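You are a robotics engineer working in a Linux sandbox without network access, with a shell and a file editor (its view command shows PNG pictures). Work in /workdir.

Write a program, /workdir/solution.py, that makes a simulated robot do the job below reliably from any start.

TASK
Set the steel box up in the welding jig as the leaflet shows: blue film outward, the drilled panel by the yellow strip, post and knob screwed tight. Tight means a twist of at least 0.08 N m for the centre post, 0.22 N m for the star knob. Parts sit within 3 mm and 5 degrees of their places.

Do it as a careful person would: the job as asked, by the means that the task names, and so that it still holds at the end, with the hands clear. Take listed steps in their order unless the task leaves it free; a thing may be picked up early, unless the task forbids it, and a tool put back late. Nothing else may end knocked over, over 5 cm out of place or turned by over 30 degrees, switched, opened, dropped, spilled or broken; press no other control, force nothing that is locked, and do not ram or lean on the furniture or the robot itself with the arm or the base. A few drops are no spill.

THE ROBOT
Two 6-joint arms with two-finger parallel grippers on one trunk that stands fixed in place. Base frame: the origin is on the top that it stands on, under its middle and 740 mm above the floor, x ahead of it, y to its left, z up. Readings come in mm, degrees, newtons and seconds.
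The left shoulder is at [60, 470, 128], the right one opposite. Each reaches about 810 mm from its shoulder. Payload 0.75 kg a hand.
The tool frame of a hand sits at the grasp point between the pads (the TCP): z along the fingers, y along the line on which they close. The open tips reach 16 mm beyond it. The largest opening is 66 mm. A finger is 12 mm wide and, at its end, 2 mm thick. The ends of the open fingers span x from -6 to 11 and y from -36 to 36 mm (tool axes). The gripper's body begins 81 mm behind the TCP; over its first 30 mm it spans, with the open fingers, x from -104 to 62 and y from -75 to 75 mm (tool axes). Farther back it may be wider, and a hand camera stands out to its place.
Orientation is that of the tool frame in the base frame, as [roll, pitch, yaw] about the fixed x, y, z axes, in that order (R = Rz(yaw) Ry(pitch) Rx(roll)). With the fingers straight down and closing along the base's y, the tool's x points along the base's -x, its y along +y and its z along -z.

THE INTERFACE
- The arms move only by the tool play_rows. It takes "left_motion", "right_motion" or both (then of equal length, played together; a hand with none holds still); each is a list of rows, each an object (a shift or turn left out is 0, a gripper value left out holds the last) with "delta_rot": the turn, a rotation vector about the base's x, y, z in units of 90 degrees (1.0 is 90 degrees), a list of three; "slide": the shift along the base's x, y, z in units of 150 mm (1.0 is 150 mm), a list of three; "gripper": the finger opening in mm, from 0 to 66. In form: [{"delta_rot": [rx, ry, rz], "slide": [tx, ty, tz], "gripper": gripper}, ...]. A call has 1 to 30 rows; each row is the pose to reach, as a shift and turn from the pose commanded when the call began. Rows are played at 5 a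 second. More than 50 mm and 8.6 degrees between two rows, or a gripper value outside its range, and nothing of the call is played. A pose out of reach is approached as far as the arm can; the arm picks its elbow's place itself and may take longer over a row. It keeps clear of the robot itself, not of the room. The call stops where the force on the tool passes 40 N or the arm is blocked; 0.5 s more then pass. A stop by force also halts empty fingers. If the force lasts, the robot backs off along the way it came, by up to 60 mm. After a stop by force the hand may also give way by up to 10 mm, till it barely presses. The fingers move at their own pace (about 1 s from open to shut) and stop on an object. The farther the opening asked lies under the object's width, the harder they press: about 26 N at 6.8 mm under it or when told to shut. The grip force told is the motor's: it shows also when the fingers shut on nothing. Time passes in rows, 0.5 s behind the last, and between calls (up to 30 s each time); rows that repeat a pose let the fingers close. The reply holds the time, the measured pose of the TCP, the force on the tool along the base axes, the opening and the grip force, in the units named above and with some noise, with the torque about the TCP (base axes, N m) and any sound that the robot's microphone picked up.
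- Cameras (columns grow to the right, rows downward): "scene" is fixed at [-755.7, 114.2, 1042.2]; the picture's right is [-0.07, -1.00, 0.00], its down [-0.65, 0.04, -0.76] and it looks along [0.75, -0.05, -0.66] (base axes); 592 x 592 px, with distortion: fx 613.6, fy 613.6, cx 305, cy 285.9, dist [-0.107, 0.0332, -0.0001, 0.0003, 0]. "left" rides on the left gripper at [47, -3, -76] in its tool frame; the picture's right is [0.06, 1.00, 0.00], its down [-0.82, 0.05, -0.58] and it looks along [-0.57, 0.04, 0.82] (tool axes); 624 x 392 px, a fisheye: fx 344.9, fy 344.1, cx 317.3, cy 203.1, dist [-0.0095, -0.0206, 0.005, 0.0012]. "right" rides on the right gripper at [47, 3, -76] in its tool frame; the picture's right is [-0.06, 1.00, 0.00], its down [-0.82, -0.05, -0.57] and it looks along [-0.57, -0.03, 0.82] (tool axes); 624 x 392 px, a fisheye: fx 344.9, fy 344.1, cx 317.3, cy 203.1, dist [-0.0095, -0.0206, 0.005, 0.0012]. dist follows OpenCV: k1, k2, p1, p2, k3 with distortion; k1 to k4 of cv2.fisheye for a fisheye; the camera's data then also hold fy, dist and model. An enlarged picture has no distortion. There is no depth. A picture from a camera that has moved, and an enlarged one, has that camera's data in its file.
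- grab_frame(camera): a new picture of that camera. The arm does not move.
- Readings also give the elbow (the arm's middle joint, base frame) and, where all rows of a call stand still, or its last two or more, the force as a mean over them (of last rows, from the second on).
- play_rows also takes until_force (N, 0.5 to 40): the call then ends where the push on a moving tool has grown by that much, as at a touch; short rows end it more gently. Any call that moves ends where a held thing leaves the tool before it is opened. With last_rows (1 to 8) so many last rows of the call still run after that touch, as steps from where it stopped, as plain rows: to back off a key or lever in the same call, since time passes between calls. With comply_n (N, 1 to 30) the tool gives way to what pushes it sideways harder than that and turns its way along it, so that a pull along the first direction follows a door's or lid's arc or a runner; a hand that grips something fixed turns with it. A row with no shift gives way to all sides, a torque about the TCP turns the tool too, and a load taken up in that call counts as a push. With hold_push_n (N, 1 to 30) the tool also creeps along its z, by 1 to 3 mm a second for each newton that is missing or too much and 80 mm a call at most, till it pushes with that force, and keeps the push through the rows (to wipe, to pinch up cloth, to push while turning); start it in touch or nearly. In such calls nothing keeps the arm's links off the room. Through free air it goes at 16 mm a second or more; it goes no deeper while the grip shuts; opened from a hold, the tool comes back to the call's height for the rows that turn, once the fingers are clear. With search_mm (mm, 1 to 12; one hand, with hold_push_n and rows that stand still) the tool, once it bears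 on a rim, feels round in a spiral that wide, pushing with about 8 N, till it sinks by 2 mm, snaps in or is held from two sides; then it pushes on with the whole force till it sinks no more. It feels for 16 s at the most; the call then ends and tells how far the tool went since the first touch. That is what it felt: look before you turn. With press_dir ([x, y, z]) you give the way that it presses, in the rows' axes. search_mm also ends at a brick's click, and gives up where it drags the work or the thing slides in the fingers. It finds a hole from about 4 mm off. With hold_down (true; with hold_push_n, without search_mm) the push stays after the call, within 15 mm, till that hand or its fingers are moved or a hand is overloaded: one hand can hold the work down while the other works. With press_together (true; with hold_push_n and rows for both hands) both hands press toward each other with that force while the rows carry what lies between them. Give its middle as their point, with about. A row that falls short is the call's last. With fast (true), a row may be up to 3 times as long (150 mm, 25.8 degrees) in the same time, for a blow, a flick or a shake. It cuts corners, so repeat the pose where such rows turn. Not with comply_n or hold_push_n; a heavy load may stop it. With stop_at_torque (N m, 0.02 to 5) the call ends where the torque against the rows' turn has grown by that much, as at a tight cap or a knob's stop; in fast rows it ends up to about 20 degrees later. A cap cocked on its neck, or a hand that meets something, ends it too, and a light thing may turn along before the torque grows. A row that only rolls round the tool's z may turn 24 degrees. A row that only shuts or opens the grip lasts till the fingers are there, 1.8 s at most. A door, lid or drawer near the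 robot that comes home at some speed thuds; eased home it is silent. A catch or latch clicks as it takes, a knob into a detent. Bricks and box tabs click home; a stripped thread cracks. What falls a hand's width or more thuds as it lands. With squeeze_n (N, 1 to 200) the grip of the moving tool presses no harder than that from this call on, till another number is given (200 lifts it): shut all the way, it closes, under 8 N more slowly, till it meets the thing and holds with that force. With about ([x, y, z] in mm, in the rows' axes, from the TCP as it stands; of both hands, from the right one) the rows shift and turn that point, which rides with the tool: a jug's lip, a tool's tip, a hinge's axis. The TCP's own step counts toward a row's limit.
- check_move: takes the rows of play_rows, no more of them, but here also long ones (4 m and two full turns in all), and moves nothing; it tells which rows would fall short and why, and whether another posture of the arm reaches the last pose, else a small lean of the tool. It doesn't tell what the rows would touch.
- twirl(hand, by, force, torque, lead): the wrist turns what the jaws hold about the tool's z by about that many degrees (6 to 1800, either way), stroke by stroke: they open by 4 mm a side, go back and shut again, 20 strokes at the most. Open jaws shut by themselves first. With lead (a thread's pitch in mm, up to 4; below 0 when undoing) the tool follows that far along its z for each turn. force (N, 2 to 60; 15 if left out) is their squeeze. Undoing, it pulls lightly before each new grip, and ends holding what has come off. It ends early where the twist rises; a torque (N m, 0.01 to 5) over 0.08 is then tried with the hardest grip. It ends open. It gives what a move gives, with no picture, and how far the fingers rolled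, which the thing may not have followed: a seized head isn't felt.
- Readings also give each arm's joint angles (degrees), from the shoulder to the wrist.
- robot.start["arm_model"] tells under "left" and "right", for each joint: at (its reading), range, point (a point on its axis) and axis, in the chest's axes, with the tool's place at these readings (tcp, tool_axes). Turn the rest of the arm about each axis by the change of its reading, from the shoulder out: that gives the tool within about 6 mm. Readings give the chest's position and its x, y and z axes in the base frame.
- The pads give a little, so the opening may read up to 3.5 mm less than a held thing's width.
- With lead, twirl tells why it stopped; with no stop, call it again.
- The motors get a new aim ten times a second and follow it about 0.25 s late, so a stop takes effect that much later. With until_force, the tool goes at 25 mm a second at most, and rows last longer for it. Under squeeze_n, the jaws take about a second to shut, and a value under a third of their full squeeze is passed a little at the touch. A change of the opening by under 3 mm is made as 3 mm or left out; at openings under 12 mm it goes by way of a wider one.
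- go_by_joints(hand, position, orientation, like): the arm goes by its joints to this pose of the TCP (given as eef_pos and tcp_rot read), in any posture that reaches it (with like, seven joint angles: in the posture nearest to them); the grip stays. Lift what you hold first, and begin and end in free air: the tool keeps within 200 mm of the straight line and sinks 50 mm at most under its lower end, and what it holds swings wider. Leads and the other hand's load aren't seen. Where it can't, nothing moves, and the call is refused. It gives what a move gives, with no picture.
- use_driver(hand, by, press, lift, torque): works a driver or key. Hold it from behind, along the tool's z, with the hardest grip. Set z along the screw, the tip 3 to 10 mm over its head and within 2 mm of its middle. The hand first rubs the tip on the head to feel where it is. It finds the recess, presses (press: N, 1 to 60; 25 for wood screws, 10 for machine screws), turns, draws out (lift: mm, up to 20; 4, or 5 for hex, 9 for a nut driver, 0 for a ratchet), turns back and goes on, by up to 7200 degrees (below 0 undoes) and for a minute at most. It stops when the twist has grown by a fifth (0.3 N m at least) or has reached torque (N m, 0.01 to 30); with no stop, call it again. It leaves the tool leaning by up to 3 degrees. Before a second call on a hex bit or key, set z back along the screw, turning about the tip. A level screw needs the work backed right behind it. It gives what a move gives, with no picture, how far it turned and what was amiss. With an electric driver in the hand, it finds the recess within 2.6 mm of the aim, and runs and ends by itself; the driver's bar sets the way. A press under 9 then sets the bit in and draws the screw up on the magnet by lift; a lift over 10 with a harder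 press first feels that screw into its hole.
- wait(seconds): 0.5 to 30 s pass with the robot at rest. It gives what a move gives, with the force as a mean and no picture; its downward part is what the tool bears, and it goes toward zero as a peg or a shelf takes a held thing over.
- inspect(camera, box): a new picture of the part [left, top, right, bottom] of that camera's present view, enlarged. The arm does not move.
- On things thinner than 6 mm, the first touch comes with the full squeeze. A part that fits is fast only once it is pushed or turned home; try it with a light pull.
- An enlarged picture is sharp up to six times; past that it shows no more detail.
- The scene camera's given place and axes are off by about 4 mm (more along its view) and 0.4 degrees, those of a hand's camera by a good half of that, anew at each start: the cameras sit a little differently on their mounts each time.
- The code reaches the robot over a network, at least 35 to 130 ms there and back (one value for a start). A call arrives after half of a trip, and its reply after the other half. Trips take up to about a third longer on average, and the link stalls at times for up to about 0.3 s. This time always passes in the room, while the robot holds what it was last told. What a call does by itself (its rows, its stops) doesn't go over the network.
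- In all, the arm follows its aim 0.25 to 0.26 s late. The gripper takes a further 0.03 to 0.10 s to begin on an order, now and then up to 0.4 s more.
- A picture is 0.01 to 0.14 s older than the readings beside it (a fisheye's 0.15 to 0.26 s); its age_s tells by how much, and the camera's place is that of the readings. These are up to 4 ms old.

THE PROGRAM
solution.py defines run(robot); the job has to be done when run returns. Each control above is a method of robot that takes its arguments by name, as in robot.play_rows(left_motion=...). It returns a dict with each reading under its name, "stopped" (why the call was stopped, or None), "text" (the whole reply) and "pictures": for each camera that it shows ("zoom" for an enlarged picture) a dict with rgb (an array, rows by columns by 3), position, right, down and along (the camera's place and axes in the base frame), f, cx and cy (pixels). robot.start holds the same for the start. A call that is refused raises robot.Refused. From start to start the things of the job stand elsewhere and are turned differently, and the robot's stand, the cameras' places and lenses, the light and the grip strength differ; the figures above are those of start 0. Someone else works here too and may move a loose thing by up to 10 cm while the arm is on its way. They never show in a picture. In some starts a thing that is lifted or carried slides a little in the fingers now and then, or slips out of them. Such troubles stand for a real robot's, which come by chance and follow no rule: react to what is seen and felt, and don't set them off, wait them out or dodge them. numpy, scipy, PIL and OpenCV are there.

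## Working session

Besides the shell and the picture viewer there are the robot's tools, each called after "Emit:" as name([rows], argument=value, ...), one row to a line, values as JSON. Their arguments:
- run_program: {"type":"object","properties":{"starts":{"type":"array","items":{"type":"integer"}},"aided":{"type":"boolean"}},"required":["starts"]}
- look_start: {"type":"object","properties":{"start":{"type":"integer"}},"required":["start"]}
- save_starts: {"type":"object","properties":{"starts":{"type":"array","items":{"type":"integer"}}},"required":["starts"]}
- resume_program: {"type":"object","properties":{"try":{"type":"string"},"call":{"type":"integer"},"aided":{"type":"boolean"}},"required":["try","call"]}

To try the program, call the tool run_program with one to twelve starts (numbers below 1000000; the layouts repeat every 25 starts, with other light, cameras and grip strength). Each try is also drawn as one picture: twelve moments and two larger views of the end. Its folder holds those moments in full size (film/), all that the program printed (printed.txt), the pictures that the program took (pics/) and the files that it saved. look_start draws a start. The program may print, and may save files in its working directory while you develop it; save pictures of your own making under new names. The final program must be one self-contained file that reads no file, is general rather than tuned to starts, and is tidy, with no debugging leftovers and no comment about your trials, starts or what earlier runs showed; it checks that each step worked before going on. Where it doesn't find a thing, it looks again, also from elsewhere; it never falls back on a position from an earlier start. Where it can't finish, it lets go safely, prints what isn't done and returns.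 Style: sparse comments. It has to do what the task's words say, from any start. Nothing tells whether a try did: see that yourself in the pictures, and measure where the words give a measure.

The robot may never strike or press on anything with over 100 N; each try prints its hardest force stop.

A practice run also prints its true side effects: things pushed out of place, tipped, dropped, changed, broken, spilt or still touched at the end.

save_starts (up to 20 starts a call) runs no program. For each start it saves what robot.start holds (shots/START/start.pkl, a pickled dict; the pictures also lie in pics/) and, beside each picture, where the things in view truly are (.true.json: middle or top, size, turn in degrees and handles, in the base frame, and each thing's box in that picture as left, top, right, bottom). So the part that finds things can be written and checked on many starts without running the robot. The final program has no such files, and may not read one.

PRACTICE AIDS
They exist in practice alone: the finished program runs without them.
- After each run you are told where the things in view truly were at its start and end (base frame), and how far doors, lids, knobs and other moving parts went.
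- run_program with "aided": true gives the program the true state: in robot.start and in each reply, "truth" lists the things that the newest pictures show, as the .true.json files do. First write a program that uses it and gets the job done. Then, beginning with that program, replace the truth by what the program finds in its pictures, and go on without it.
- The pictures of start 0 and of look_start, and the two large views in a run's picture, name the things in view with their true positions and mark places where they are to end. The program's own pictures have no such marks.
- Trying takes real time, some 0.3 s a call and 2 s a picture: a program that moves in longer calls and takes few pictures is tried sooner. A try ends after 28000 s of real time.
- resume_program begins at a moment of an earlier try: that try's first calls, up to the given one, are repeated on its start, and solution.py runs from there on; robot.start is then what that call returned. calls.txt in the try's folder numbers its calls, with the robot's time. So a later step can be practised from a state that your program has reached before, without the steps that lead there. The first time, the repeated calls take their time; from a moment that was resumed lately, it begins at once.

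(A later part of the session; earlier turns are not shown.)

```bash
cd /workdir && cat src/l_hands.py
```

```text
class Handler(Scout):
    """Takes parts and sets them down."""

    PROBES = ((0, 0), (0, 0), (0, 0.9), (0, -0.9), (1.2, 0), (-1.2, 0))

    def __init__(self, robot):
        super().__init__(robot)
        self.planner = Planner(self.arm, self.world)
        self.width, self.clear, self.misses = 0.0, 0.0, 0

    @property
    def tip(self):
        """The foot of the held part in the tool's frame."""
        return inv(self.G)[:3, 3]

    def approach(self, part, seats):
        """Stand off a part, ready to take it for the first of these seats that it can be brought to."""
        arm, planner = self.arm, self.planner
        turns = [0, 70]
        for _ in range(8):
            if part.T is None:
                self.seek(part)
            choice = next(filter(None, (planner.choose(part, seat) for seat in planner.in_turn(seats))), None)
            if choice is None and turns:
                self.look_closely(part, turns.pop(0))
                continue
            if choice is None:
                self.world.lose(part)
                raise Trouble("the %s cannot be taken where it lies" % part.name)
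            cost, grip, G, opening = choice
            T = part.T @ G
            say('plan', part, 'cost %.1f width %d opening %d lean %d' % (cost, grip.width, opening, lean(T)), 'BOLD %.1f' % grip.cost if planner.manner is BOLD else '', arm.joints(T))  #dev
            if not self.go(planner.standoff(T), opening, [T]):
                planner.shun(T)
                continue
            if not self.review(arm.look(), part):
                continue
            far, turn = gap(part.T @ G, T)
            if far < 8 and turn < 5:
                cost, fitting = planner.taking(part, part.T @ G, grip.width, self.world.surroundings(part))
                if cost < math.inf:
                    return grip, G, fitting
        raise Trouble("the %s is not where it was seen" % part.name)

    def take(self, part, seats):
        arm = self.arm
        grip, G, opening = self.approach(part, seats)
        T = part.T @ G
        lift = self.planner.lift(part)
        self.planner.shun(T, 2)
        arm.fix_aim()
        arm.line(backed(T, 24), grip=opening)
        arm.settle(backed(T, 22), Z * TIPS, (0.8, 0.8, 1.5, 1, 1, 1))
        free = all(arm.creep(backed(T, back), Z * TIPS, (0.5, 0.5, 0.5, 0.8, 0.8, 1)) for back in (10, 0))
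        if free:
            arm.settle(T, Z * TIPS, (0.8, 0.8, 0.8, 1.2, 1.2, 1.2), 5)
        if norm(arm.miss(T, Z * TIPS)[:3]) > (4.5 if free else 2.5):
            raise Trouble("the fingers met something on their way to the %s" % part.name)
        say('at grip', arm.miss(T, Z * TIPS))  #dev
        self.width = arm.grip(0)
        say('gripped', self.width, arm.miss(T, Z * TIPS))  #dev
        if not grip.width - 4.5 < self.width < grip.width + grip.play:
            arm.grip(opening)
            raise Trouble("the %s was missed" % part.name)
        self.planner.shunned.pop()
        self.held, self.width, part.base = part, max(grip.width, self.width), None
        slid = inv(part.T @ G) @ arm.T
        self.G = G @ pose(slid[:3, 3] * (1, 0, 1), rot(rotvec(slid[:3, :3]) * Y))
        arm.load = part.mass
        T = arm.T
        self.clear = T[2, 3] + lift
        if not arm.line(shifted(T, Z * lift), 7):
            raise Trouble("the %s does not come free" % part.name)
        say('lifted', arm.miss(shifted(T, Z * lift), Z * TIPS), arm.opening)  #dev

    def destination(self, seats):
        """The first of these seats that the held part can be brought to, and the number of its pose."""
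        obstacles = self.world.obstacles(self.held)
        for seat in self.planner.in_turn(seats):
            cost, k = self.planner.placing(self.held, self.G, self.width, seat, obstacles)
            if cost < math.inf:
                return seat, k
        raise Trouble("the %s cannot be set down as it is held" % self.held.name)

    def sight(self, seat):
        """Measure where the seat is and how the part sits in the fingers."""
        views, afar = [self.arm.look()], self.held in self.world.panels and seat.base is self.world.jig
        if seat.base:
            self.anchor(views[0], seat.base)
        if not (afar and self.fit_in_hand(views + self.from_afar()) or self.fit_in_hand(views)) and seat.base:
            raise Trouble("the %s does not show in the fingers" % self.held.name)

    def lower(self, at, end):
        """Go down in short strokes to a height, or till the part bears on something; the height that was reached."""
        arm, tip = self.arm, self.tip
        height = -arm.miss(at(0), tip)[2]
        for _ in range(8):
            step = (height - end) / max(1, math.ceil((height - end) / 10))
            free = arm.creep(at(height - step), tip, (0.45, 0.45, 0.8, 0.5, 0.5, 25 / self.held.radius))
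            height = -arm.miss(at(0), tip)[2]
            if not free or height < end + 2:
                break
        return height

    def enter(self, seat, k, gate):
        """Thread the held part through a gate, feeling about for it if it catches."""
        arm, part = self.arm, self.held
        within = (0.4, 0.4, 1.2, 0.8, 0.8, min(0.8, 25 / part.radius))
        for aside in self.PROBES:
            def at(rise):
                return seat.over(k, rise, aside) @ self.G

            if gap(arm.T, at(gate + 3))[0] > 8:
                arm.line(at(gate + 5), 9)
            arm.settle(at(gate + 3), self.tip, within)
            self.sight(seat)
            arm.settle(at(gate + 3), self.tip, within)
            say('at gate', gate, aside, arm.miss(at(gate + 3), self.tip))  #dev
            height = self.lower(at, max(gate - 6, -1))
            if height < max(gate - 3, 1.5):
                return at, height
            arm.line(shifted(arm.T, Z * 6))
        raise Trouble("the %s does not go in" % part.name)

    def insert(self, seat, k):
        """Bring the held part into a seat."""
        arm, part = self.arm, self.held

        def at(rise, aside=0.0):
            return seat.over(k, rise, (0, aside)) @ self.G

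        if not self.go(at(seat.hover, seat.bulge), beyond=[at(0)]):
            self.planner.shun(at(0))
            raise Trouble("there is no way to the place of the %s" % part.name)
        self.clear = arm.T[2, 3]
        arm.fix_aim()
        self.sight(seat)
        if seat.bulge:
            arm.settle(at(74, seat.bulge), self.tip, (0.8, 0.8, 2, 1, 1, 1))
            arm.line(at(seat.gates[0] + 5, seat.bulge), 7)
        way, height = at, seat.hover
        for gate in seat.gates:
            way, height = self.enter(seat, k, gate)
        if height > 30 or not seat.gates:
            arm.line(way(9), 9)
            height = 9.0
        if height > 0.5:
            height = self.lower(way, -1 if seat.base else -3)
        if seat.base:
            if part not in (self.world.ring, self.world.washer):
                self.sight(seat)
            far, turn = gap(arm.T @ inv(self.G), seat.goal(k))
            say('landed', round(height, 1), deviation(arm.T @ inv(self.G), seat.goal(k)))  #dev
            if far > 3.5 or turn > 3.5:
                raise Trouble("the %s does not go home" % part.name)

    def release(self):
        arm, part = self.arm, self.held
        part.T = arm.T @ inv(self.G)
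        arm.grip(min(66, self.width + 10))
        self.held, arm.load = None, 0.0
        T = part.T @ self.G
        arm.line(backed(T, 20), 7)
        arm.line(self.planner.standoff(T))

    def recover(self):
        """After a mishap, get the hand clear and find out what became of the part in it."""
        arm, part = self.arm, self.held
        if part and arm.grip(0) < self.width / 2.5:
            part.T = arm.T @ inv(self.G)
            self.world.lose(part)
            self.held, arm.load = None, 0.0
            arm.grip(min(66, self.width + 10))
        say('recover', arm.opening, bool(self.held))  #dev
        with contextlib.suppress(Trouble):
            if not self.held and arm.T[2, 3] < 170:
                arm.line(backed(arm.T, 20), 7)
            arm.line(raised(arm.T, self.clear if self.held else min(arm.T[2, 3] + 30, 200), arm.shoulder), 7)
        arm.fix_aim()
        if self.held:
            self.fit_in_hand([arm.look()])

    def withdraw(self):
        """Put down whatever is still held, and take the hand up and clear."""
        arm = self.arm
        with contextlib.suppress(Trouble):
            if self.held:
                self.insert(*self.destination(lambda: self.planner.stopovers(self.held)))
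                self.release()
        with contextlib.suppress(Trouble):
            if self.held:
                arm.line(shifted(arm.T, -Z * self.held.lowest(arm.T @ inv(self.G))), 5, until_force=8)
        arm.grip(66 if arm.T[2, 3] > 160 else max(arm.opening, self.width + 10))
        with contextlib.suppress(Trouble):
            arm.line(raised(arm.T, 260, arm.shoulder))
```

```bash
cd /workdir && cat src/m_job.py
```

```text
def spun(height, step=15):
    return [pose(Z * height, rz(a)) for a in range(0, 360, step)]


def block_pose(side):
    """Side 0 faces away from the yellow strip, side 2 lies along it."""
    R = rz(90 * side)
    return pose(R @ vec(0, PINS[1 - side % 2] - 9.55, PLATE), R)


def panel_pose(side):
    return block_pose(side) @ pose((0, -11.5, 5))


Thread = collections.namedtuple("Thread", "level turns torque hold width")


class Job(Handler):
    """The steps of the leaflet."""

    def locate(self, part, place):
        """Look at a part that should sit at a place in the jig; its pose in the jig, or None if it does not show."""
        w = self.world
        for turn in (None, 60, -60):
            for view in [self.arm.look()] if turn is None else self.view_from_above(apply(w.jig.T, place[:3, 3]), turn):
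                part.T, part.base = w.jig.T @ place, None
                self.anchor(view, w.jig)
                views = [view] + (self.from_afar() if part.radius > 60 else [])
                T, others = w.jig.T @ place, self.screens(part)
                if part is w.knob:
                    T = max(search(view, part.shape, T, 0.5, range(0, 60, 5), others), key=lambda f: f[0], default=(0, T))[1]

                def fitted(rise, sigma):
                    start = shifted(T, Z * rise)
                    return refine(views, part.shape, start, sigma, (6, 4, 3, 2), others, pose(apply(start, part.middle)))

                fit = fitted(0, (0.4, 0.4, 0.3, 0.2, 0.2, 5 if part is w.knob else 0.4))
                loose = best(fitted(rise, (1.5, 1.5, 3, 1.5, 1.5, 3)) for rise in (0, 4, -3))
                say('check', part.name, fit.share, fit.count, deviation(fit.T, T), 'loose', loose.share, loose.count, deviation(loose.T, T))  #dev
                fit = loose if loose.score > fit.score + 0.15 * loose.count else fit
                if fit.share > 0.6 and fit.count > 25:
                    part.T = fit.T
                    return inv(w.jig.T) @ fit.T
        w.lose(part)
        return None

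    def seated(self, part, seat):
        """The pose of a seat in which a part is seen to have come to rest, or None."""
        jig = self.world.jig
        if part.T is None and part.last is None:
            return None
        near = inv(jig.T) @ (part.last if part.T is None else part.T)
        place = min(seat.poses, key=lambda P: sum(gap(P, near)))
        if norm((place - near)[:2, 3]) > 12:
            return None
        T = self.locate(part, place)
        # One picture tells the height of a small part poorly.
        weights = vec(1, 1, 0.6 if part.radius < 30 else 1)
        if T is None or norm(apply(T - place, part.middle) * weights) > 2.8 or angle(T[:3, 2], Z) > 4:
            say('TROUBLE not in place', part.name, loud=True)  #dev
            return None
        part.T, part.base = jig.T @ levelled(T, place[2, 3]), jig
        return place

    def convey(self, part, seat):
        """Bring a part to its seat or, if it cannot get there as it lies, to a place where it can be taken anew."""
        def targets(count=None):
            yield from [seat] * (self.misses < 2)
            yield from self.planner.stopovers(part, count)

        if not self.held:
            self.misses = 0
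            self.take(part, lambda: targets(part.rest + (not part.relaid)))
        target, k = self.destination(targets)
        self.insert(target, k)
        self.release()
        part.base, part.relaid = None if target is seat else target.base, target is not seat

    def mount(self, parts, seat):
        """Get like parts into the poses of a seat."""
        waiting = list(parts)
        self.planner.shunned = []
        TAG[0] = parts[0].name  #dev
        for _ in range(7 + 3 * len(parts)):
            part = waiting[0]
            try:
                self.convey(part, seat)
            except Trouble as mishap:
                say('TROUBLE', mishap, loud=True)  #dev
                self.misses += 1
                self.recover()
                if self.held:
                    continue
                waiting.append(waiting.pop(0))
            place = self.seated(part, seat)
            if place is not None:
                say('MOUNTED', part.name)  #dev
                waiting.remove(part)
                if not waiting:
                    return
                seat.poses = [P for P in seat.poses if P is not place]
        raise Trouble("the %s cannot be brought to its place" % waiting[0].name)

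    def wrench(self, most):
        """Turn on in small steps till the wrist bears the most torque, or for as far as the fingers may slip."""
        arm, twists = self.arm, [0.0, 0.0]
        while len(twists) < 9 and np.mean(twists[-2:]) < most:
            arm.roll(arm.rolled + 6)
            twists.append(arm.mean_twist(2))
            say('wrench', arm.q[5], twists[-1], arm.opening, truth(self, self.TT))  #dev
        return float(np.mean(twists[-2:]))

    def screw(self, part, thread):
        """Turn a part down its thread; the twist that the wrist bore at the end."""
        arm, jig = self.arm, self.world.jig
        axis = vec(*-arm.model.x[24:26], 0)
        TAG[0] = 'screw'; self.TT = part  #dev

        def over(rise, roll):
            T = pose(apply(jig.T, Z * (thread.level + thread.hold + rise)), downward(0))
            return T @ pose(R=rz(roll - arm.joints(T)[5])) @ pose(-axis)

        # The fingers meet the knob between its lobes.
        roll = -168 + (heading(over(0, -168)[:3, 1]) - heading(part.T[:3, 1])) % 60
        if not self.go(over(50, roll), thread.width + 24, [over(0, roll)]):
            raise Trouble("there is no way to the %s" % part.name)
        arm.settle(over(25, roll), axis, (0.8, 0.8, 1.5, 1, 1, 2))
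        left, twist = 360 * thread.turns, 0.0
        for _ in range(2 * round(thread.turns) + 3):
            arm.settle(over(0, roll), axis, (0.45, 0.45, 1, 0.6, 0.6, 3))
            if arm.grip(0) < thread.width / 2:
                raise Trouble("the %s is not on its thread" % part.name)
            free = left < 5 or arm.roll(min(125, roll + left), stop_at_torque=0.06 + thread.torque / 2)
            say('rolled', free, arm.q[5], arm.twist, arm.opening, arm.miss(over(0, arm.q[5]), axis), truth(self, part))  #dev
            if not free or roll + left <= 125:
                twist = self.wrench(thread.torque + 0.14)
            left -= arm.q[5] - roll
            arm.grip(thread.width + 14)
            say('opened', left, twist, truth(self, part))  #dev
            if twist > thread.torque + 0.14 or left < 0 and twist > 1.5 * thread.torque:
                break
            roll = -168 + (arm.q[5] + 168) % 60
            arm.roll(roll)
        arm.line(over(50, arm.q[5]), 9)
        arm.fix_aim()
        return twist

    def fasten(self, part, seat, thread):
        """Set a part on its thread and screw it tight."""
        jig, twist = self.world.jig, 0.0
        self.mount([part], seat)
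        for _ in range(3):
            try:
                twist = self.screw(part, thread)
            except Trouble as mishap:
                say('TROUBLE', mishap, loud=True)  #dev
                self.recover()
            T = self.locate(part, pose(Z * thread.level))
            if T is None:
                self.mount([part], seat)
                continue
            part.T, part.base = jig.T @ levelled(T, thread.level), jig
            if T[2, 3] < thread.level + 2.5 and twist > thread.torque + 0.02:
                say('TIGHT', part.name, twist, loud=True)  #dev
                return
        raise Trouble("the %s cannot be screwed tight" % part.name)

    def assemble(self):
        w = self.world
        jig = w.jig
        TAG[0] = 'calib'  #dev
        self.get_bearings()
        self.take_stock(self.views)
        say('lost', [p.name for p in w.parts if p.T is None])  #dev
        self.fasten(w.post, Seat(jig, spun(PLATE + 4), (7,)), Thread(PLATE, turns=3, torque=0.08, hold=60, width=16))
        self.mount([w.ring], Seat(jig, spun(PLATE), (117, 72)))
        blocks = sorted(w.blocks, key=lambda b: 999 if b.T is None else heading(b.centre - self.arm.shoulder))
        self.mount(blocks, Seat(jig, [block_pose(side) for side in range(4)], (16,)))
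        self.mount([w.drilled], Seat(jig, [panel_pose(2)], (23,)))
        self.mount([w.plain], Seat(jig, [panel_pose(0)], (23,)))
        self.mount(w.short, Seat(jig, [panel_pose(1), panel_pose(3)], (23,), hover=92, bulge=3.5))
        self.mount([w.cover], Seat(jig, spun(PLATE + 67, 180), (42, 8)))
        self.mount([w.washer], Seat(jig, spun(PLATE + 97), (20,)))
        self.fasten(w.knob, Seat(jig, spun(PLATE + 114), (4,), steepest=3),
                    Thread(PLATE + 107, turns=6.25, torque=0.22, hold=29, width=40))


def run(robot):
    job = Job(robot)
    try:
        job.assemble()
        say('DONE', loud=True)  #dev
    except Trouble as trouble:
        print("Not finished:", trouble)
    except Exception: traceback.print_exc(file=sys.stdout)  #dev
    job.withdraw()
    dump()  #dev
```

```bash
cd /workdir && cat src/k_eyes.py src/h_find.py
```

```text
def aimed(point, distance, R, given):
    """The tool's pose with these axes at which a point shows clear of the fingers."""
    sight = R @ rot(Y * -15) @ Z
    return pose(point - distance * sight - R @ given[:3, 3], R)


class Scout:
    """Moves the arm about and keeps the knowledge of the table up to date."""

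    HIGH = 305.0
    TOUR = ((5, 400), (0, 600), (-22, 600), (-45, 470), (-72, 580), (-68, 380), (-95, 520), (-92, 270))

    def __init__(self, robot):
        self.robot = robot
        self.arm = Arm(robot, "left")
        self.world = World(self.arm)
        self.views = []
        self.held, self.G = None, None

    def balls(self, opening=None):
        balls = hand_points(max(self.arm.opening, opening or 0))
        if self.held:
            balls = np.vstack([balls, with_radius(apply(inv(self.G), self.held.skin), 0)])
        return balls

    def go(self, T, grip=None, beyond=()):
        """Go to a pose by a free way; False if there is none, or the robot would not go on beyond it."""
        arm = self.arm
        way = route(arm, self.world.obstacles(self.held), arm.q, arm.joints(T), self.balls(grip))
        say('no way' if way is None else 'go %d' % len(way))  #dev
        if way is None or not arm.allows(way + [arm.joints(U) for U in beyond]):
            return False
        arm.sweep(way, grip)
        return True

    def screens(self, *skip):
        if self.held:
            self.held.T = self.arm.T @ inv(self.G)
        return self.world.screens(*skip)

    def park_other_arm(self):
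        other = Arm(self.robot, "right")
        if abs(other.q[0]) > 20:
            w = (other.read[:3, 3] - other.shoulder) * (1, 1, 0)
            q = backward(shifted(other.read, unit(w) * min(0, 380 - norm(w)) + Z * (330 - other.read[2, 3])),
                         other.shoulder)
            other.sweep([q, q * (0, 1, 1, 1, 1, 0)])

    def overhead(self, point, yaw, tilt=0.0, toward=0.0):
        """The pose above everything from which a point of the table shows; None where the arm cannot take it."""
        arm = self.arm
        R = downward(yaw, tilt, toward)
        T = aimed(point, 0, R, arm.lens.given)
        sight = R @ rot(Y * -15) @ Z
        T = shifted(T, sight * (self.HIGH - T[2, 3]) / sight[2])
        if slack(arm.model.joints(T, 0)) > 3 and self.world.obstacles().around(T, self.balls()) > 20:
            return T
        return None

    def view_from_above(self, point, turn=0):
        bearing = heading(point - self.arm.shoulder)
        for tilt in (0, 10, 20, 30, 40):
            for side in (0, -30, -60, 180) if tilt else (0,):
                T = self.overhead(point, bearing + turn + side % -180, tilt, bearing + side)
                if T is not None and self.go(T, 66):
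                    self.views = self.views[-19:] + [self.arm.look()]
                    return self.views[-1:]
        return []

    def tour(self, turn=0):
        views = []
        for bearing, distance in self.TOUR:
            views += self.view_from_above(self.arm.shoulder * (1, 1, 0) + rz(bearing) @ X * distance, turn)
        return views

    def fit_stack(self, view, base, start, sigma, reaches):
        """Fit the jig or the rack, together with the parts in it."""
        return refine([view], self.world.group(base), start, sigma, reaches, self.screens(*self.world.stack(base)))

    def get_bearings(self):
        """Find the jig, and learn from sights of it how the hand and its camera truly stand."""
        arm, jig = self.arm, self.world.jig
        self.park_other_arm()
        arm.fix_aim()
        arm.look()
        arm.sweep([arm.joints(raised(arm.T, self.HIGH, arm.shoulder))], 66)
        self.scene = View(self.robot.grab_frame(camera="scene")["pictures"]["scene"])
        seen = find_jig(self.scene, jig.shape).T
        jig.T = arm.model.origin = levelled(seen, FEET)
        out = heading(jig.centre - arm.shoulder)
        for yaw, tilt, toward in ((0, 0, 0), (80, 0, 0), (160, 15, 0), (90, 20, 90), (0, 20, -60),
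                                  (-80, 15, 0), (-160, 0, 0), (-90, 20, -90), (0, 20, 0)):
            T = self.overhead(jig.T[:3, 3], out + yaw, tilt, out + toward)
            if T is None or not self.go(T):
                continue
            if not arm.model.mount.any():
                arm.grip(35)
                close = arm.look(apply(arm.T, Z * TIPS), 40)
                tips = find_fingertips(close, arm.opening)
                arm.model.mount -= deviation(tips.T, close.tool)[:3] * (tips.share > 0.8)
                arm.grip(66)
            self.views.append(arm.look())
            self.learn(self.views[-1], 60 if len(arm.model.sights) < 3 else 24)
        if len(arm.model.sights) < 4 or not arm.model.mount.any():
            raise Trouble("the hand's camera does not show the jig and the fingers well enough")
        for view in self.tour():
            self.learn(view, 24)
        for view in self.views:
            view.tool = arm.model.tool(view.q, 0)
            view.T = view.tool @ arm.model.camera(view.given)
        self.scene_fix = jig.T @ inv(seen)
        self.scene.T = self.scene_fix @ self.scene.T
        self.world.trunk.T = pose((jig.T - seen)[:3, 3] * (1, 1, 0))

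    def learn(self, view, reach):
        """Fit the bare jig to a picture in which it may lie so many pixels off, and correct the arm's model by it."""
        jig, tries = self.world.jig, []
        for yaw in np.arange(-(reach // 20), reach // 20 + 1) * 2.0:
            T = turned(jig.T, rz(yaw))
            score, start, end = best_shift(view, jig.shape, T, reach, self.screens(jig), 2.7)
            tries.append((score, swing(view, T, start, end)))
        fit = best(self.fit_stack(view, jig, T, LOOSE, (6, 6, 4, 3, 2)) for _, T in sorted(tries, key=lambda t: -t[0])[:2])
        say('learn', round(fit.share, 2), fit.count)  #dev
        if fit.share > 0.66 and fit.count > 150:
            self.arm.model.learn(view.q, 0, view, fit)
            jig.T = self.arm.model.jig()

    def take_stock(self, views):
        """Find in these pictures whatever has no known place."""
        w = self.world
        if w.leaflet.T is None:
            w.leaflet.T = levelled(find_leaflet(views, w.leaflet.shape, w.jig.centre).T)
        if w.rack.T is None:
            w.rack.T = find_rack(views, w)
        panels = [p for p in w.panels if p.T is None]
        if panels and w.rack.T is not None:
            sort_panels(views, panels, w)
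        for group in ([w.board], w.blocks, [w.post], [w.ring], [w.cover], [w.washer], [w.knob]):
            lost = [t for t in group if t.T is None]
            if lost == [w.post] and w.board.T is not None:
                w.post.T = find_on_peg(views, w.post, w)
                lost = lost * (w.post.T is None)
            if lost:
                for thing, T in zip(lost, find_things(views, lost[0], w, len(lost))):
                    thing.T = T
                    say('found', thing)  #dev
        w.ground += [t.centre[:2] for t in w.known()]

    def views_round(self, point):
        return [view for turn in (0, 80, -80) for view in self.view_from_above(point * (1, 1, 0), turn)]

    def seek(self, part):
        """Look for a part round its last place, then everywhere."""
        if part.last is not None:
            self.take_stock(self.views_round(part.last[:3, 3]))
        for turn in (0, 70):
            if part.T is None:
                self.take_stock(self.tour(turn) + self.view_from_above(self.world.jig.centre, turn))
        if part.T is None:
            raise Trouble("the %s is not to be found" % part.name)

    def look_closely(self, part, turn):
        """Review a part from as near as the arm and its neighbours allow."""
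        arm, bearing = self.arm, heading(part.centre - self.arm.shoulder)
        for distance, tilt, yaw in itertools.product((160, 220), (0, 15, 30, 45), (turn, 0)):
            T = aimed(part.centre, distance, downward(bearing + yaw, tilt, bearing), arm.lens.given)
            if slack(arm.model.joints(T, 0)) > 2 and self.world.obstacles().around(T, self.balls(66)) > 20 and self.go(T, 66):
                self.review(arm.look(), part)
                return

    def follow_rack(self, views, reach, yaws):
        """Find the rack again near its last place; False if it does not show there."""
        w = self.world
        others = self.screens(*w.stack(w.rack))
        fit = best(self.fit_stack(view, w.rack, T, (5, 5, 1, 0.2, 0.2, 3), (8, 6, 4, 3, 2)) for view in views
                   for T in [w.rack.T] + [T for _, T in search(view, w.group(w.rack), w.rack.T, reach, yaws, others)[:2]])
        say('rack', round(fit.share, 2), fit.count, deviation(fit.T, w.rack.T))  #dev
        if fit.share > 0.55:
            w.move(w.rack, fit.T)
        return fit.share > 0.55

    def review(self, view, part):
        """Bring a part and its neighbours up to date from a close picture; False if the part is not there."""
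        w = self.world
        if part.base is w.rack and not self.follow_rack([view], 10, (0,)):
            self.follow_rack(self.views_round(w.rack.centre), 110, range(-30, 31, 3))
            return False
        for thing in [part] + w.known(part, w.trunk, w.jig, w.rack):
            others = self.screens(thing)
            if thing is not part and (thing.base or norm(thing.centre - part.centre) > thing.radius + 130
                                      or shown(view, thing, thing.T, others)[1] < 0.3):
                continue
            if thing in w.panels:
                fit = refine([view], thing.shape, thing.T, (1.5, 0.7, 0.1, 1, 0.05, 0.7), (6, 4, 3, 2), others)
            else:
                levels = w.levels(thing.centre, thing)
                if thing in w.parts and thing.propped:
                    fit = polish_propped(view, thing, thing.T, others, levels)
                else:
                    near = min(abs(level - thing.lowest(thing.T)) for level in levels) < 4
                    fit = polish(view, thing, grounded(view, thing, thing.T, levels) if near else thing.T, others)
                if thing is part and (fit.share < 0.85 or part in (w.ring, w.washer, w.knob)):
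                    fresh = fit_at(view, part, part.centre, 8, levels, others)
                    fit = fresh if fresh.score > fit.score + 0.08 * fit.count else fit
            say('review', thing, round(fit.share, 2), fit.count, deviation(fit.T, thing.T))  #dev
            if fit.share > 0.62:
                thing.T = fit.T if thing in w.parts else levelled(fit.T, fit.T[2, 3])
            elif thing is part:
                w.lose(part)
                self.take_stock([view] * (part not in w.panels))
                return False
        return True

    def anchor(self, view, base):
        """Refit the jig or the rack to a picture, which takes up what the arm's model misses in this posture."""
        start = self.arm.model.jig() if base is self.world.jig else base.T
        fit = self.fit_stack(view, base, start, (0.7, 0.7, 0.7, 0.1, 0.1, 0.2), (5, 4, 3, 2))
        say('anchor', round(fit.share, 2), fit.count, deviation(fit.T, start))  #dev
        if fit.share > 0.6 and fit.count > 80 and gap(fit.T, start)[0] < 3.5:
            self.world.move(base, fit.T)

    def from_afar(self):
        """An enlarged picture of the jig from the fixed camera, if it shows enough of it."""
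        jig = self.world.jig
        c = self.scene.project(jig.centre + Z * 45)
        half = 150 * self.scene.f[0] / norm(jig.centre - self.scene.T[:3, 3])
        c = np.clip(c, half, vec(self.scene.w, self.scene.h) - half - 1)
        box = [int(v) for v in (*(c - half), *(c + half))]
        view = View(self.robot.inspect(camera="scene", box=box)["pictures"]["zoom"])
        view.T = self.scene_fix @ view.T
        view.screens = [(make_hand(self.arm.opening), self.arm.T)]
        fit = self.fit_stack(view, jig, jig.T, (3, 3, 3, 0.2, 0.2, 0.2), (8, 6, 4, 3, 2))
        view.T = jig.T @ inv(fit.T) @ view.T
        keep(view, 'afar')  #dev
        say('afar', round(fit.share, 2), fit.count, deviation(fit.T, jig.T))  #dev
        return [view] if fit.share > 0.5 else []

    def fit_in_hand(self, views):
        """Measure how the part sits in the fingers; False if it does not show there."""
        part, tool = self.held, self.arm.T
        others = self.screens(part)

        def fitted(x, z, turn, reaches, freedom=1.0):
            T = tool @ pose((x, 0, z + 8), rot(Y * turn)) @ pose(Z * -8) @ inv(self.G)
            return refine(views, part.shape, T, (3 * freedom, 0.6, 3 * freedom, 1.5, 4 * freedom, 1.5), reaches, others, tool)

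        # A panel shows the hand's camera little more than its edge, too little to tell a slide by.
        edge_on = part in self.world.panels and len(views) == 1
        fit = fitted(0, 0, 0, (5, 4, 3, 2), 0.06 if len(views) == 1 else 1.0)
        for tries in (((0, 0, 0),), itertools.product((0, -4, 4), (0, 5), (0, -7, 7, -18, 18))):
            if fit.share < 0.88 and not edge_on:
                slid = best(fitted(*t, (16, 11, 7, 4, 3, 2)) for t in tries)
                fit = slid if slid.score > fit.score + 0.15 * slid.count and slid.count > 0.9 * fit.count else fit
        say('in hand', part.name, round(fit.share, 2), fit.count, deviation(fit.T @ self.G, tool))  #dev
        if fit.share > 0.55:
            self.G = inv(fit.T) @ tool
        return fit.share > 0.55


COLOURS = {
    "yellow": lambda l, r, b: (l > 0.35) & (r < 0.03) & (b < -0.42),
    "red": lambda l, r, b: r > 0.5,
    "ochre": lambda l, r, b: (l > -0.5) & (l < 0.6) & (r > 0.01) & (r < 0.3) & (b < -0.32),
    "tan": lambda l, r, b: (l > 0.15) & (r > -0.04) & (r < 0.15) & (b < -0.08) & (b > -0.32),
    "blue": lambda l, r, b: (r < -0.25) & (b > 0.26),
    "white": lambda l, r, b: (l > 0.42) & (r < -0.07) & (b > 0.03),
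    "black": lambda l, r, b: (l < 0.2) & (r < -0.06) & (r > -0.25) & (b > 0.05),
    "grey": lambda l, r, b: (r < -0.07) & (r > -0.22) & (b > 0.07),
}
LEVEL = (20, 20, 2, 0.3, 0.3, 10)
LOOSE = (10, 10, 10, 3, 3, 3)


def blobs(view, colour, level, least, others=()):
    """Patches of a colour that cover at least so many mm2, as their points on a level; largest first."""
    eye = view.T[:3, 3]
    mask = COLOURS[colour](*view.tint) & view.free
    P = view.on_plane(np.argwhere(mask)[:, ::-1], level)
    mask[mask] = (np.abs(P).max(1) < 900) & ~screened(P, eye, others, 3)
    _, labels, stats, _ = cv2.connectedComponentsWithStats(mask.astype(np.uint8))
    found = []
    for k in np.flatnonzero(stats[1:, 4] >= 12) + 1:
        P = view.on_plane(np.argwhere(labels == k)[:, ::-1], level)
        area = float((np.linalg.norm(eye - P, axis=1) ** 3).sum() / (eye[2] - level) / view.f[0] ** 2)
        if area > least:
            found.append((area, P))
    return sorted(found, key=lambda f: -f[0])


def long_axis(P):
    return np.linalg.eigh(np.cov(P[:, :2].T))[1][:, 1]


def find_jig(view, jig):
    """The jig in a picture from afar, by its yellow strip."""
    tries = []
    for _, P in blobs(view, "yellow", FEET + PLATE, 300)[:3]:
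        for flip in (0, 180):
            R = rz(heading(long_axis(P)) + flip)
            for along in (-60, 0, 60):
                T = pose(P.mean(0) + R @ vec(along, 96, -PLATE), R)
                tries += search(view, jig, T, 35, (-4, -2, 0, 2, 4))[:1]
    tries.sort(key=lambda t: -t[0])
    return best(refine([view], jig, T, (20, 20, 6, 0.4, 0.4, 5), (4, 3, 2)) for _, T in tries[:4])


def find_fingertips(view, opening):
    """How far the fingertips lie from where the camera's given place puts them."""
    tips = make_fingertips(opening)
    view.free[:] = True
    fits = []
    for depth in (-6, -2, 2, 6):
        T = view.tool @ pose(Z * depth)
        _, start, end = best_shift(view, tips, T, view.f[0] / 10, blur=2.7)
        T = pose(swing(view, T, start, end)[:3, 3], T[:3, :3])
        fits.append(refine([view], tips, T, (5, 5, 5, 0.01, 0.01, 0.01), (6, 4, 3, 2)))
    return best(fits)


def find_leaflet(views, leaflet, centre):
    """The leaflet's stand, as a white slope above the table that faces the work."""
    x, s = (a.ravel() for a in np.meshgrid(np.linspace(-200, 200, 9), (0.04, 0.3, 0.6, 0.95)))
    face = np.stack([x, 150 * s - 97, 260 * s + 2], 1)
    beside = np.vstack([face[:9] * (1, 1, 0) - Y * 15, face[[0, 8, 9, 17]] * (1.15, 1, 1)])
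    maps = []
    for view in views:
        l, r, b = view.tint
        white = np.where(view.free, ((l > 0.3) & (r < -0.05) & (b > 0.02)) - 0.5, 0).astype(np.float32)
        white[[0, -1]] = white[:, [0, -1]] = 0
        maps.append(cv2.GaussianBlur(white, (0, 0), 2))

    def scores(tries):
        c, s = np.cos(np.radians(tries[:, 2:])), np.sin(np.radians(tries[:, 2:]))
        x, y, z = np.vstack([face, beside]).T
        P = np.stack([tries[:, :1] + c * x - s * y, tries[:, 1:2] + s * x + c * y, 0 * c + z], -1)
        white = sum(sample(m, view.project(P)) for m, view in zip(maps, views))
        return white[:, :len(face)].mean(1) - white[:, len(face):].mean(1) + 0.5 * white[:, :9].mean(1)

    tries = np.array([(*(centre + rz(a) @ X * r)[:2], a - 90 + turn) for r in range(220, 520, 20)
                      for a in range(-180, 180, 4) for turn in range(-30, 31, 10)])
    for size in (12, 6, 3):
        top = tries[np.argsort(-scores(tries))[:6]]
        steps = np.stack(np.meshgrid(*[np.arange(-2, 3)] * 3), -1).reshape(-1, 3) * (size, size, size / 4)
        tries = (top[:, None] + steps).reshape(-1, 3)
    x, y, yaw = tries[scores(tries).argmax()]
    return refine(views, leaflet, pose((x, y, 0), rz(yaw)), (10, 10, 1, 0.2, 0.2, 3), (6, 4, 3))


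def shown(view, thing, T, others):
    """The pixels of a thing's skin that nothing else hides, and their share of the whole."""
    P = apply(T, thing.skin)
    uv = view.project(P)
    keep = view.inside(uv, 2) & ((P - view.T[:3, 3]) @ view.T[:3, 2] > 5)
    uv = uv[keep].round().astype(int)
    uv = uv[view.free[uv[:, 1], uv[:, 0]] & ~screened(P[keep], view.T[:3, 3], others, -1)]
    return uv, len(uv) / len(P)


def coloured(view, thing, T, others):
    """How much of a thing's place in the picture has its colour."""
    centre = apply(T, thing.middle)
    uv, _ = shown(view, thing, pose(centre, 0.85 * np.eye(3)) @ pose(-centre) @ T, others)
    return float(COLOURS[thing.colour](*view.tint[:, uv[:, 1], uv[:, 0]]).mean()) if len(uv) else 0.0


def polish(view, thing, T, others, sigma=None):
    """Fit a thing that lies about as supposed."""
    scale = view.f[0] / norm(T[:3, 3] - view.T[:3, 3])
    reaches = (12, 8, 5, 3, 2) if scale > 2.5 else (6, 4, 3, 2) if scale > 1.2 else (3, 3, 2)
    sigma = sigma or (8, 8, 1.5 if thing.radius > 30 else 0.12, 0.4, 0.4, 9)
    return refine([view], thing.shape, T, sigma, reaches, others, pose(apply(T, thing.middle)))


def grounded(view, thing, T, levels):
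    """The pose moved along the line of sight to the nearest level, since one picture tells distance badly."""
    ray, low = apply(T, thing.middle) - view.T[:3, 3], thing.lowest(T)
    return shifted(T, ray * min((level - low for level in levels), key=abs) / min(ray[2], -1))


def polish_propped(view, thing, T, others, levels):
    """Fit a thing that may be tilted."""
    fit = resting = polish(view, thing, T, others, (8, 8, 5, 9, 9, 9))
    for _ in range(2):
        resting = polish(view, thing, grounded(view, thing, resting.T, levels), others, (8, 8, 0.2, 4, 4, 4))
    return resting if resting.score > fit.score - 0.12 * fit.count else fit


def fit_at(view, thing, spot, reach, levels, others):
    """The best fit of a thing that lies in any of its ways near the line of sight to a spot."""
    eye = view.T[:3, 3]
    fits = []
    for R, period in thing.rests:
        tries = []
        for level in levels:
            height = apply(thing.lying(R, spot, level), thing.middle)[2]
            centre = eye + (spot - eye) * (height - eye[2]) / (spot[2] - eye[2])
            yaws = np.arange(0, period, min(12, 280 / thing.radius))
            tries += search(view, thing.shape, thing.lying(R, centre, level), reach, yaws, others, centre)[:2]
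        fits += [polish(view, thing, T, others) for _, T in tries]
        if best(fits).share > 0.88 and len(fits) <= 2 * len(levels) and thing.radius > 30:
            break
    fit = best(fits)
    large = thing.radius * view.f[0] / norm(spot - eye) > 25
    if isinstance(thing, Part) and 0.3 < fit.share < (0.88 if large else 0.6):
        for start in sorted(fits, key=lambda f: -f.score)[:2]:
            centre = apply(start.T, thing.middle)
            for tilt in [0 * Z] + [rz(a) @ X * 330 / thing.radius for a in range(0, 360, 60)]:
                T = shifted(turned(start.T, rot(tilt), centre), unit(eye - centre) * 4)
                propped = polish_propped(view, thing, T, others, levels)
                if propped.score > fit.score + 0.15 * fit.count:
                    fits.append(propped)
    return best(fits)


def find_things(views, thing, world, count=1):
    """Poses of things of one kind, from patches of their colour that nothing known explains."""
    others = world.screens(thing)
    masks = world.screens(thing, world.board)
    size = np.prod(np.sort(np.ptp(thing.skin, axis=0))[1:])
    patches = []
    tops = [0.0] + [top for _, top in world.tops(thing)] * (thing.last is not None)
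    for view, top in itertools.product(views, tops):
        for area, P in blobs(view, thing.colour, top + thing.middle[2], 0.15 * size, masks):
            spot = P.mean(0)
            T = thing.lying(thing.rests[0][0], spot, top)
            if area < 3.5 * size and norm(spot[:2] - world.arm.shoulder[:2]) < 860 and top in [0] + world.levels(spot, thing):
                whole = shown(view, thing, T, others)[1] * min(1.0, area / size + 0.4)
                patches.append((whole ** 3 / norm(spot - view.T[:3, 3]), view, spot))
    found, tried = [], []
    twins = [t.centre for t in world.known(thing) if t.name == thing.name]
    for _, view, spot in sorted(patches, key=lambda p: -p[0])[:12 * count]:
        taken = [apply(f.T, thing.middle) for f in found if f.share > 0.8]
        if sum(norm(spot - s) < 25 for s in tried) < 2 and all(norm((spot - s)[:2]) > thing.radius for s in taken):
            tried.append(spot)
            fit = fit_at(view, thing, spot, 0.3 * thing.radius, world.levels(spot, thing), others)
            new = all(norm(apply(fit.T, thing.middle) - centre) > 0.5 * thing.radius for centre in twins)
            if new and fit.share > 0.55 and coloured(view, thing, fit.T, others) > 0.4:
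                found.append(fit)
            if sum(f.share > 0.8 for f in found) == count:
                break
    poses = []
    for fit in sorted(found, key=lambda f: -f.share):
        if all(norm(apply(fit.T, thing.middle) - apply(T, thing.middle)) > thing.radius for T in poses):
            poses.append(fit.T)
    return poses[:count]


def clearest(views, thing, T, others, count):
    """The pictures that show a thing best."""
    ranks = [shown(v, thing, T, others)[1] ** 3 / norm(apply(T, thing.middle) - v.T[:3, 3]) for v in views]
    return [views[k] for k in np.argsort(ranks)[::-1][:count] if ranks[k] > 1e-4]


def find_on_peg(views, post, world):
    others, options = world.screens(post), []
    for side in (-75, 75):
        T = pose(apply(world.board.T, (side, 0, 12)))
        fits = [polish(view, post, U, others) for view in clearest(views, post, T, others, 3)
                for _, U in search(view, post.shape, T, 6, others=others)]
        options += [(np.mean([f.share for f in fits]), best(fits))] if fits else []
    fit = max(options, key=lambda o: o[0], default=(0, best([])))[1]
    return fit.T if fit.share > 0.55 else None


def levelled(T, height=0.0):
    return pose((*T[:2, 3], height), rz(heading(T[:3, 0])))


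def find_rack(views, world):
    """The rack, by the blue panels that stand in it."""
    others = world.screens(world.rack, *world.panels)
    row = make_rack()
    for x in RACK_SLOTS:
        row.boxes.append((vec(x - 1, -50, 10), vec(x + 1, 50, 80)))
        for side in (1, -1):
            for z, face in ((80, Z), (72.5, X * side)):
                row.line((x + side, -42, z), (x + side, 42, z), face)
    patches, fits = [], []
    for view in views:
        found = [P for area, P in blobs(view, "blue", 50, 500, others)
                 if area < 40000 and norm(P.mean(0) - world.arm.shoulder) < 700]
        groups = [np.vstack([Q for Q in found if norm(Q.mean(0) - P.mean(0)) < 170]) for P in found]
        patches += [(view, max(groups, key=len))] if groups else []
    for view, P in sorted(patches, key=lambda p: -len(p[1]))[:3]:
        for _, T in search(view, row, pose(P.mean(0) * (1, 1, 0)), 50, range(0, 180, 4), others)[:2]:
            fits += [refine([view], row, T @ pose(X * step), (8, 8, 0.1, 0.02, 0.02, 4), (4, 3, 2), others)
                     for step in (-46, 0, 46)]
    return levelled(best(fits).T) if best(fits).share > 0.5 else None


def sort_panels(views, panels, world):
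    """Which panel stands in which slot of the rack, and which way its film faces."""
    slots = [world.rack.T @ slot for slot in world.free_slots()]
    scores = np.zeros((len(slots), len(panels), 2))
    for i, slot in enumerate(slots):
        others = world.screens(*panels) + [(world.short[0].shape, T) for T in slots if T is not slot]
        for view in clearest(views, world.plain, slot, others, 5):
            for j, k in np.ndindex(len(panels), 2):
                T = slot @ pose(R=rz(180 * k))
                fit = refine([view], panels[j].shape, T, (2, 2, 1, 0.3, 0.3, 0.5), (3, 2), others)
                facing = unit(view.T[:3, 3] - T[:3, 3]) @ T[:3, 1]
                scores[i, j, k] += max(fit.score, -100) + 600 * facing * (coloured(view, panels[j], T, others) - 0.2)
    for i, j in zip(*linear_sum_assignment(-scores.max(2))):
        if scores[i, j].max() > 100:
            panels[j].T, panels[j].base = slots[i] @ pose(R=rz(180 * scores[i, j].argmax())), world.rack
```

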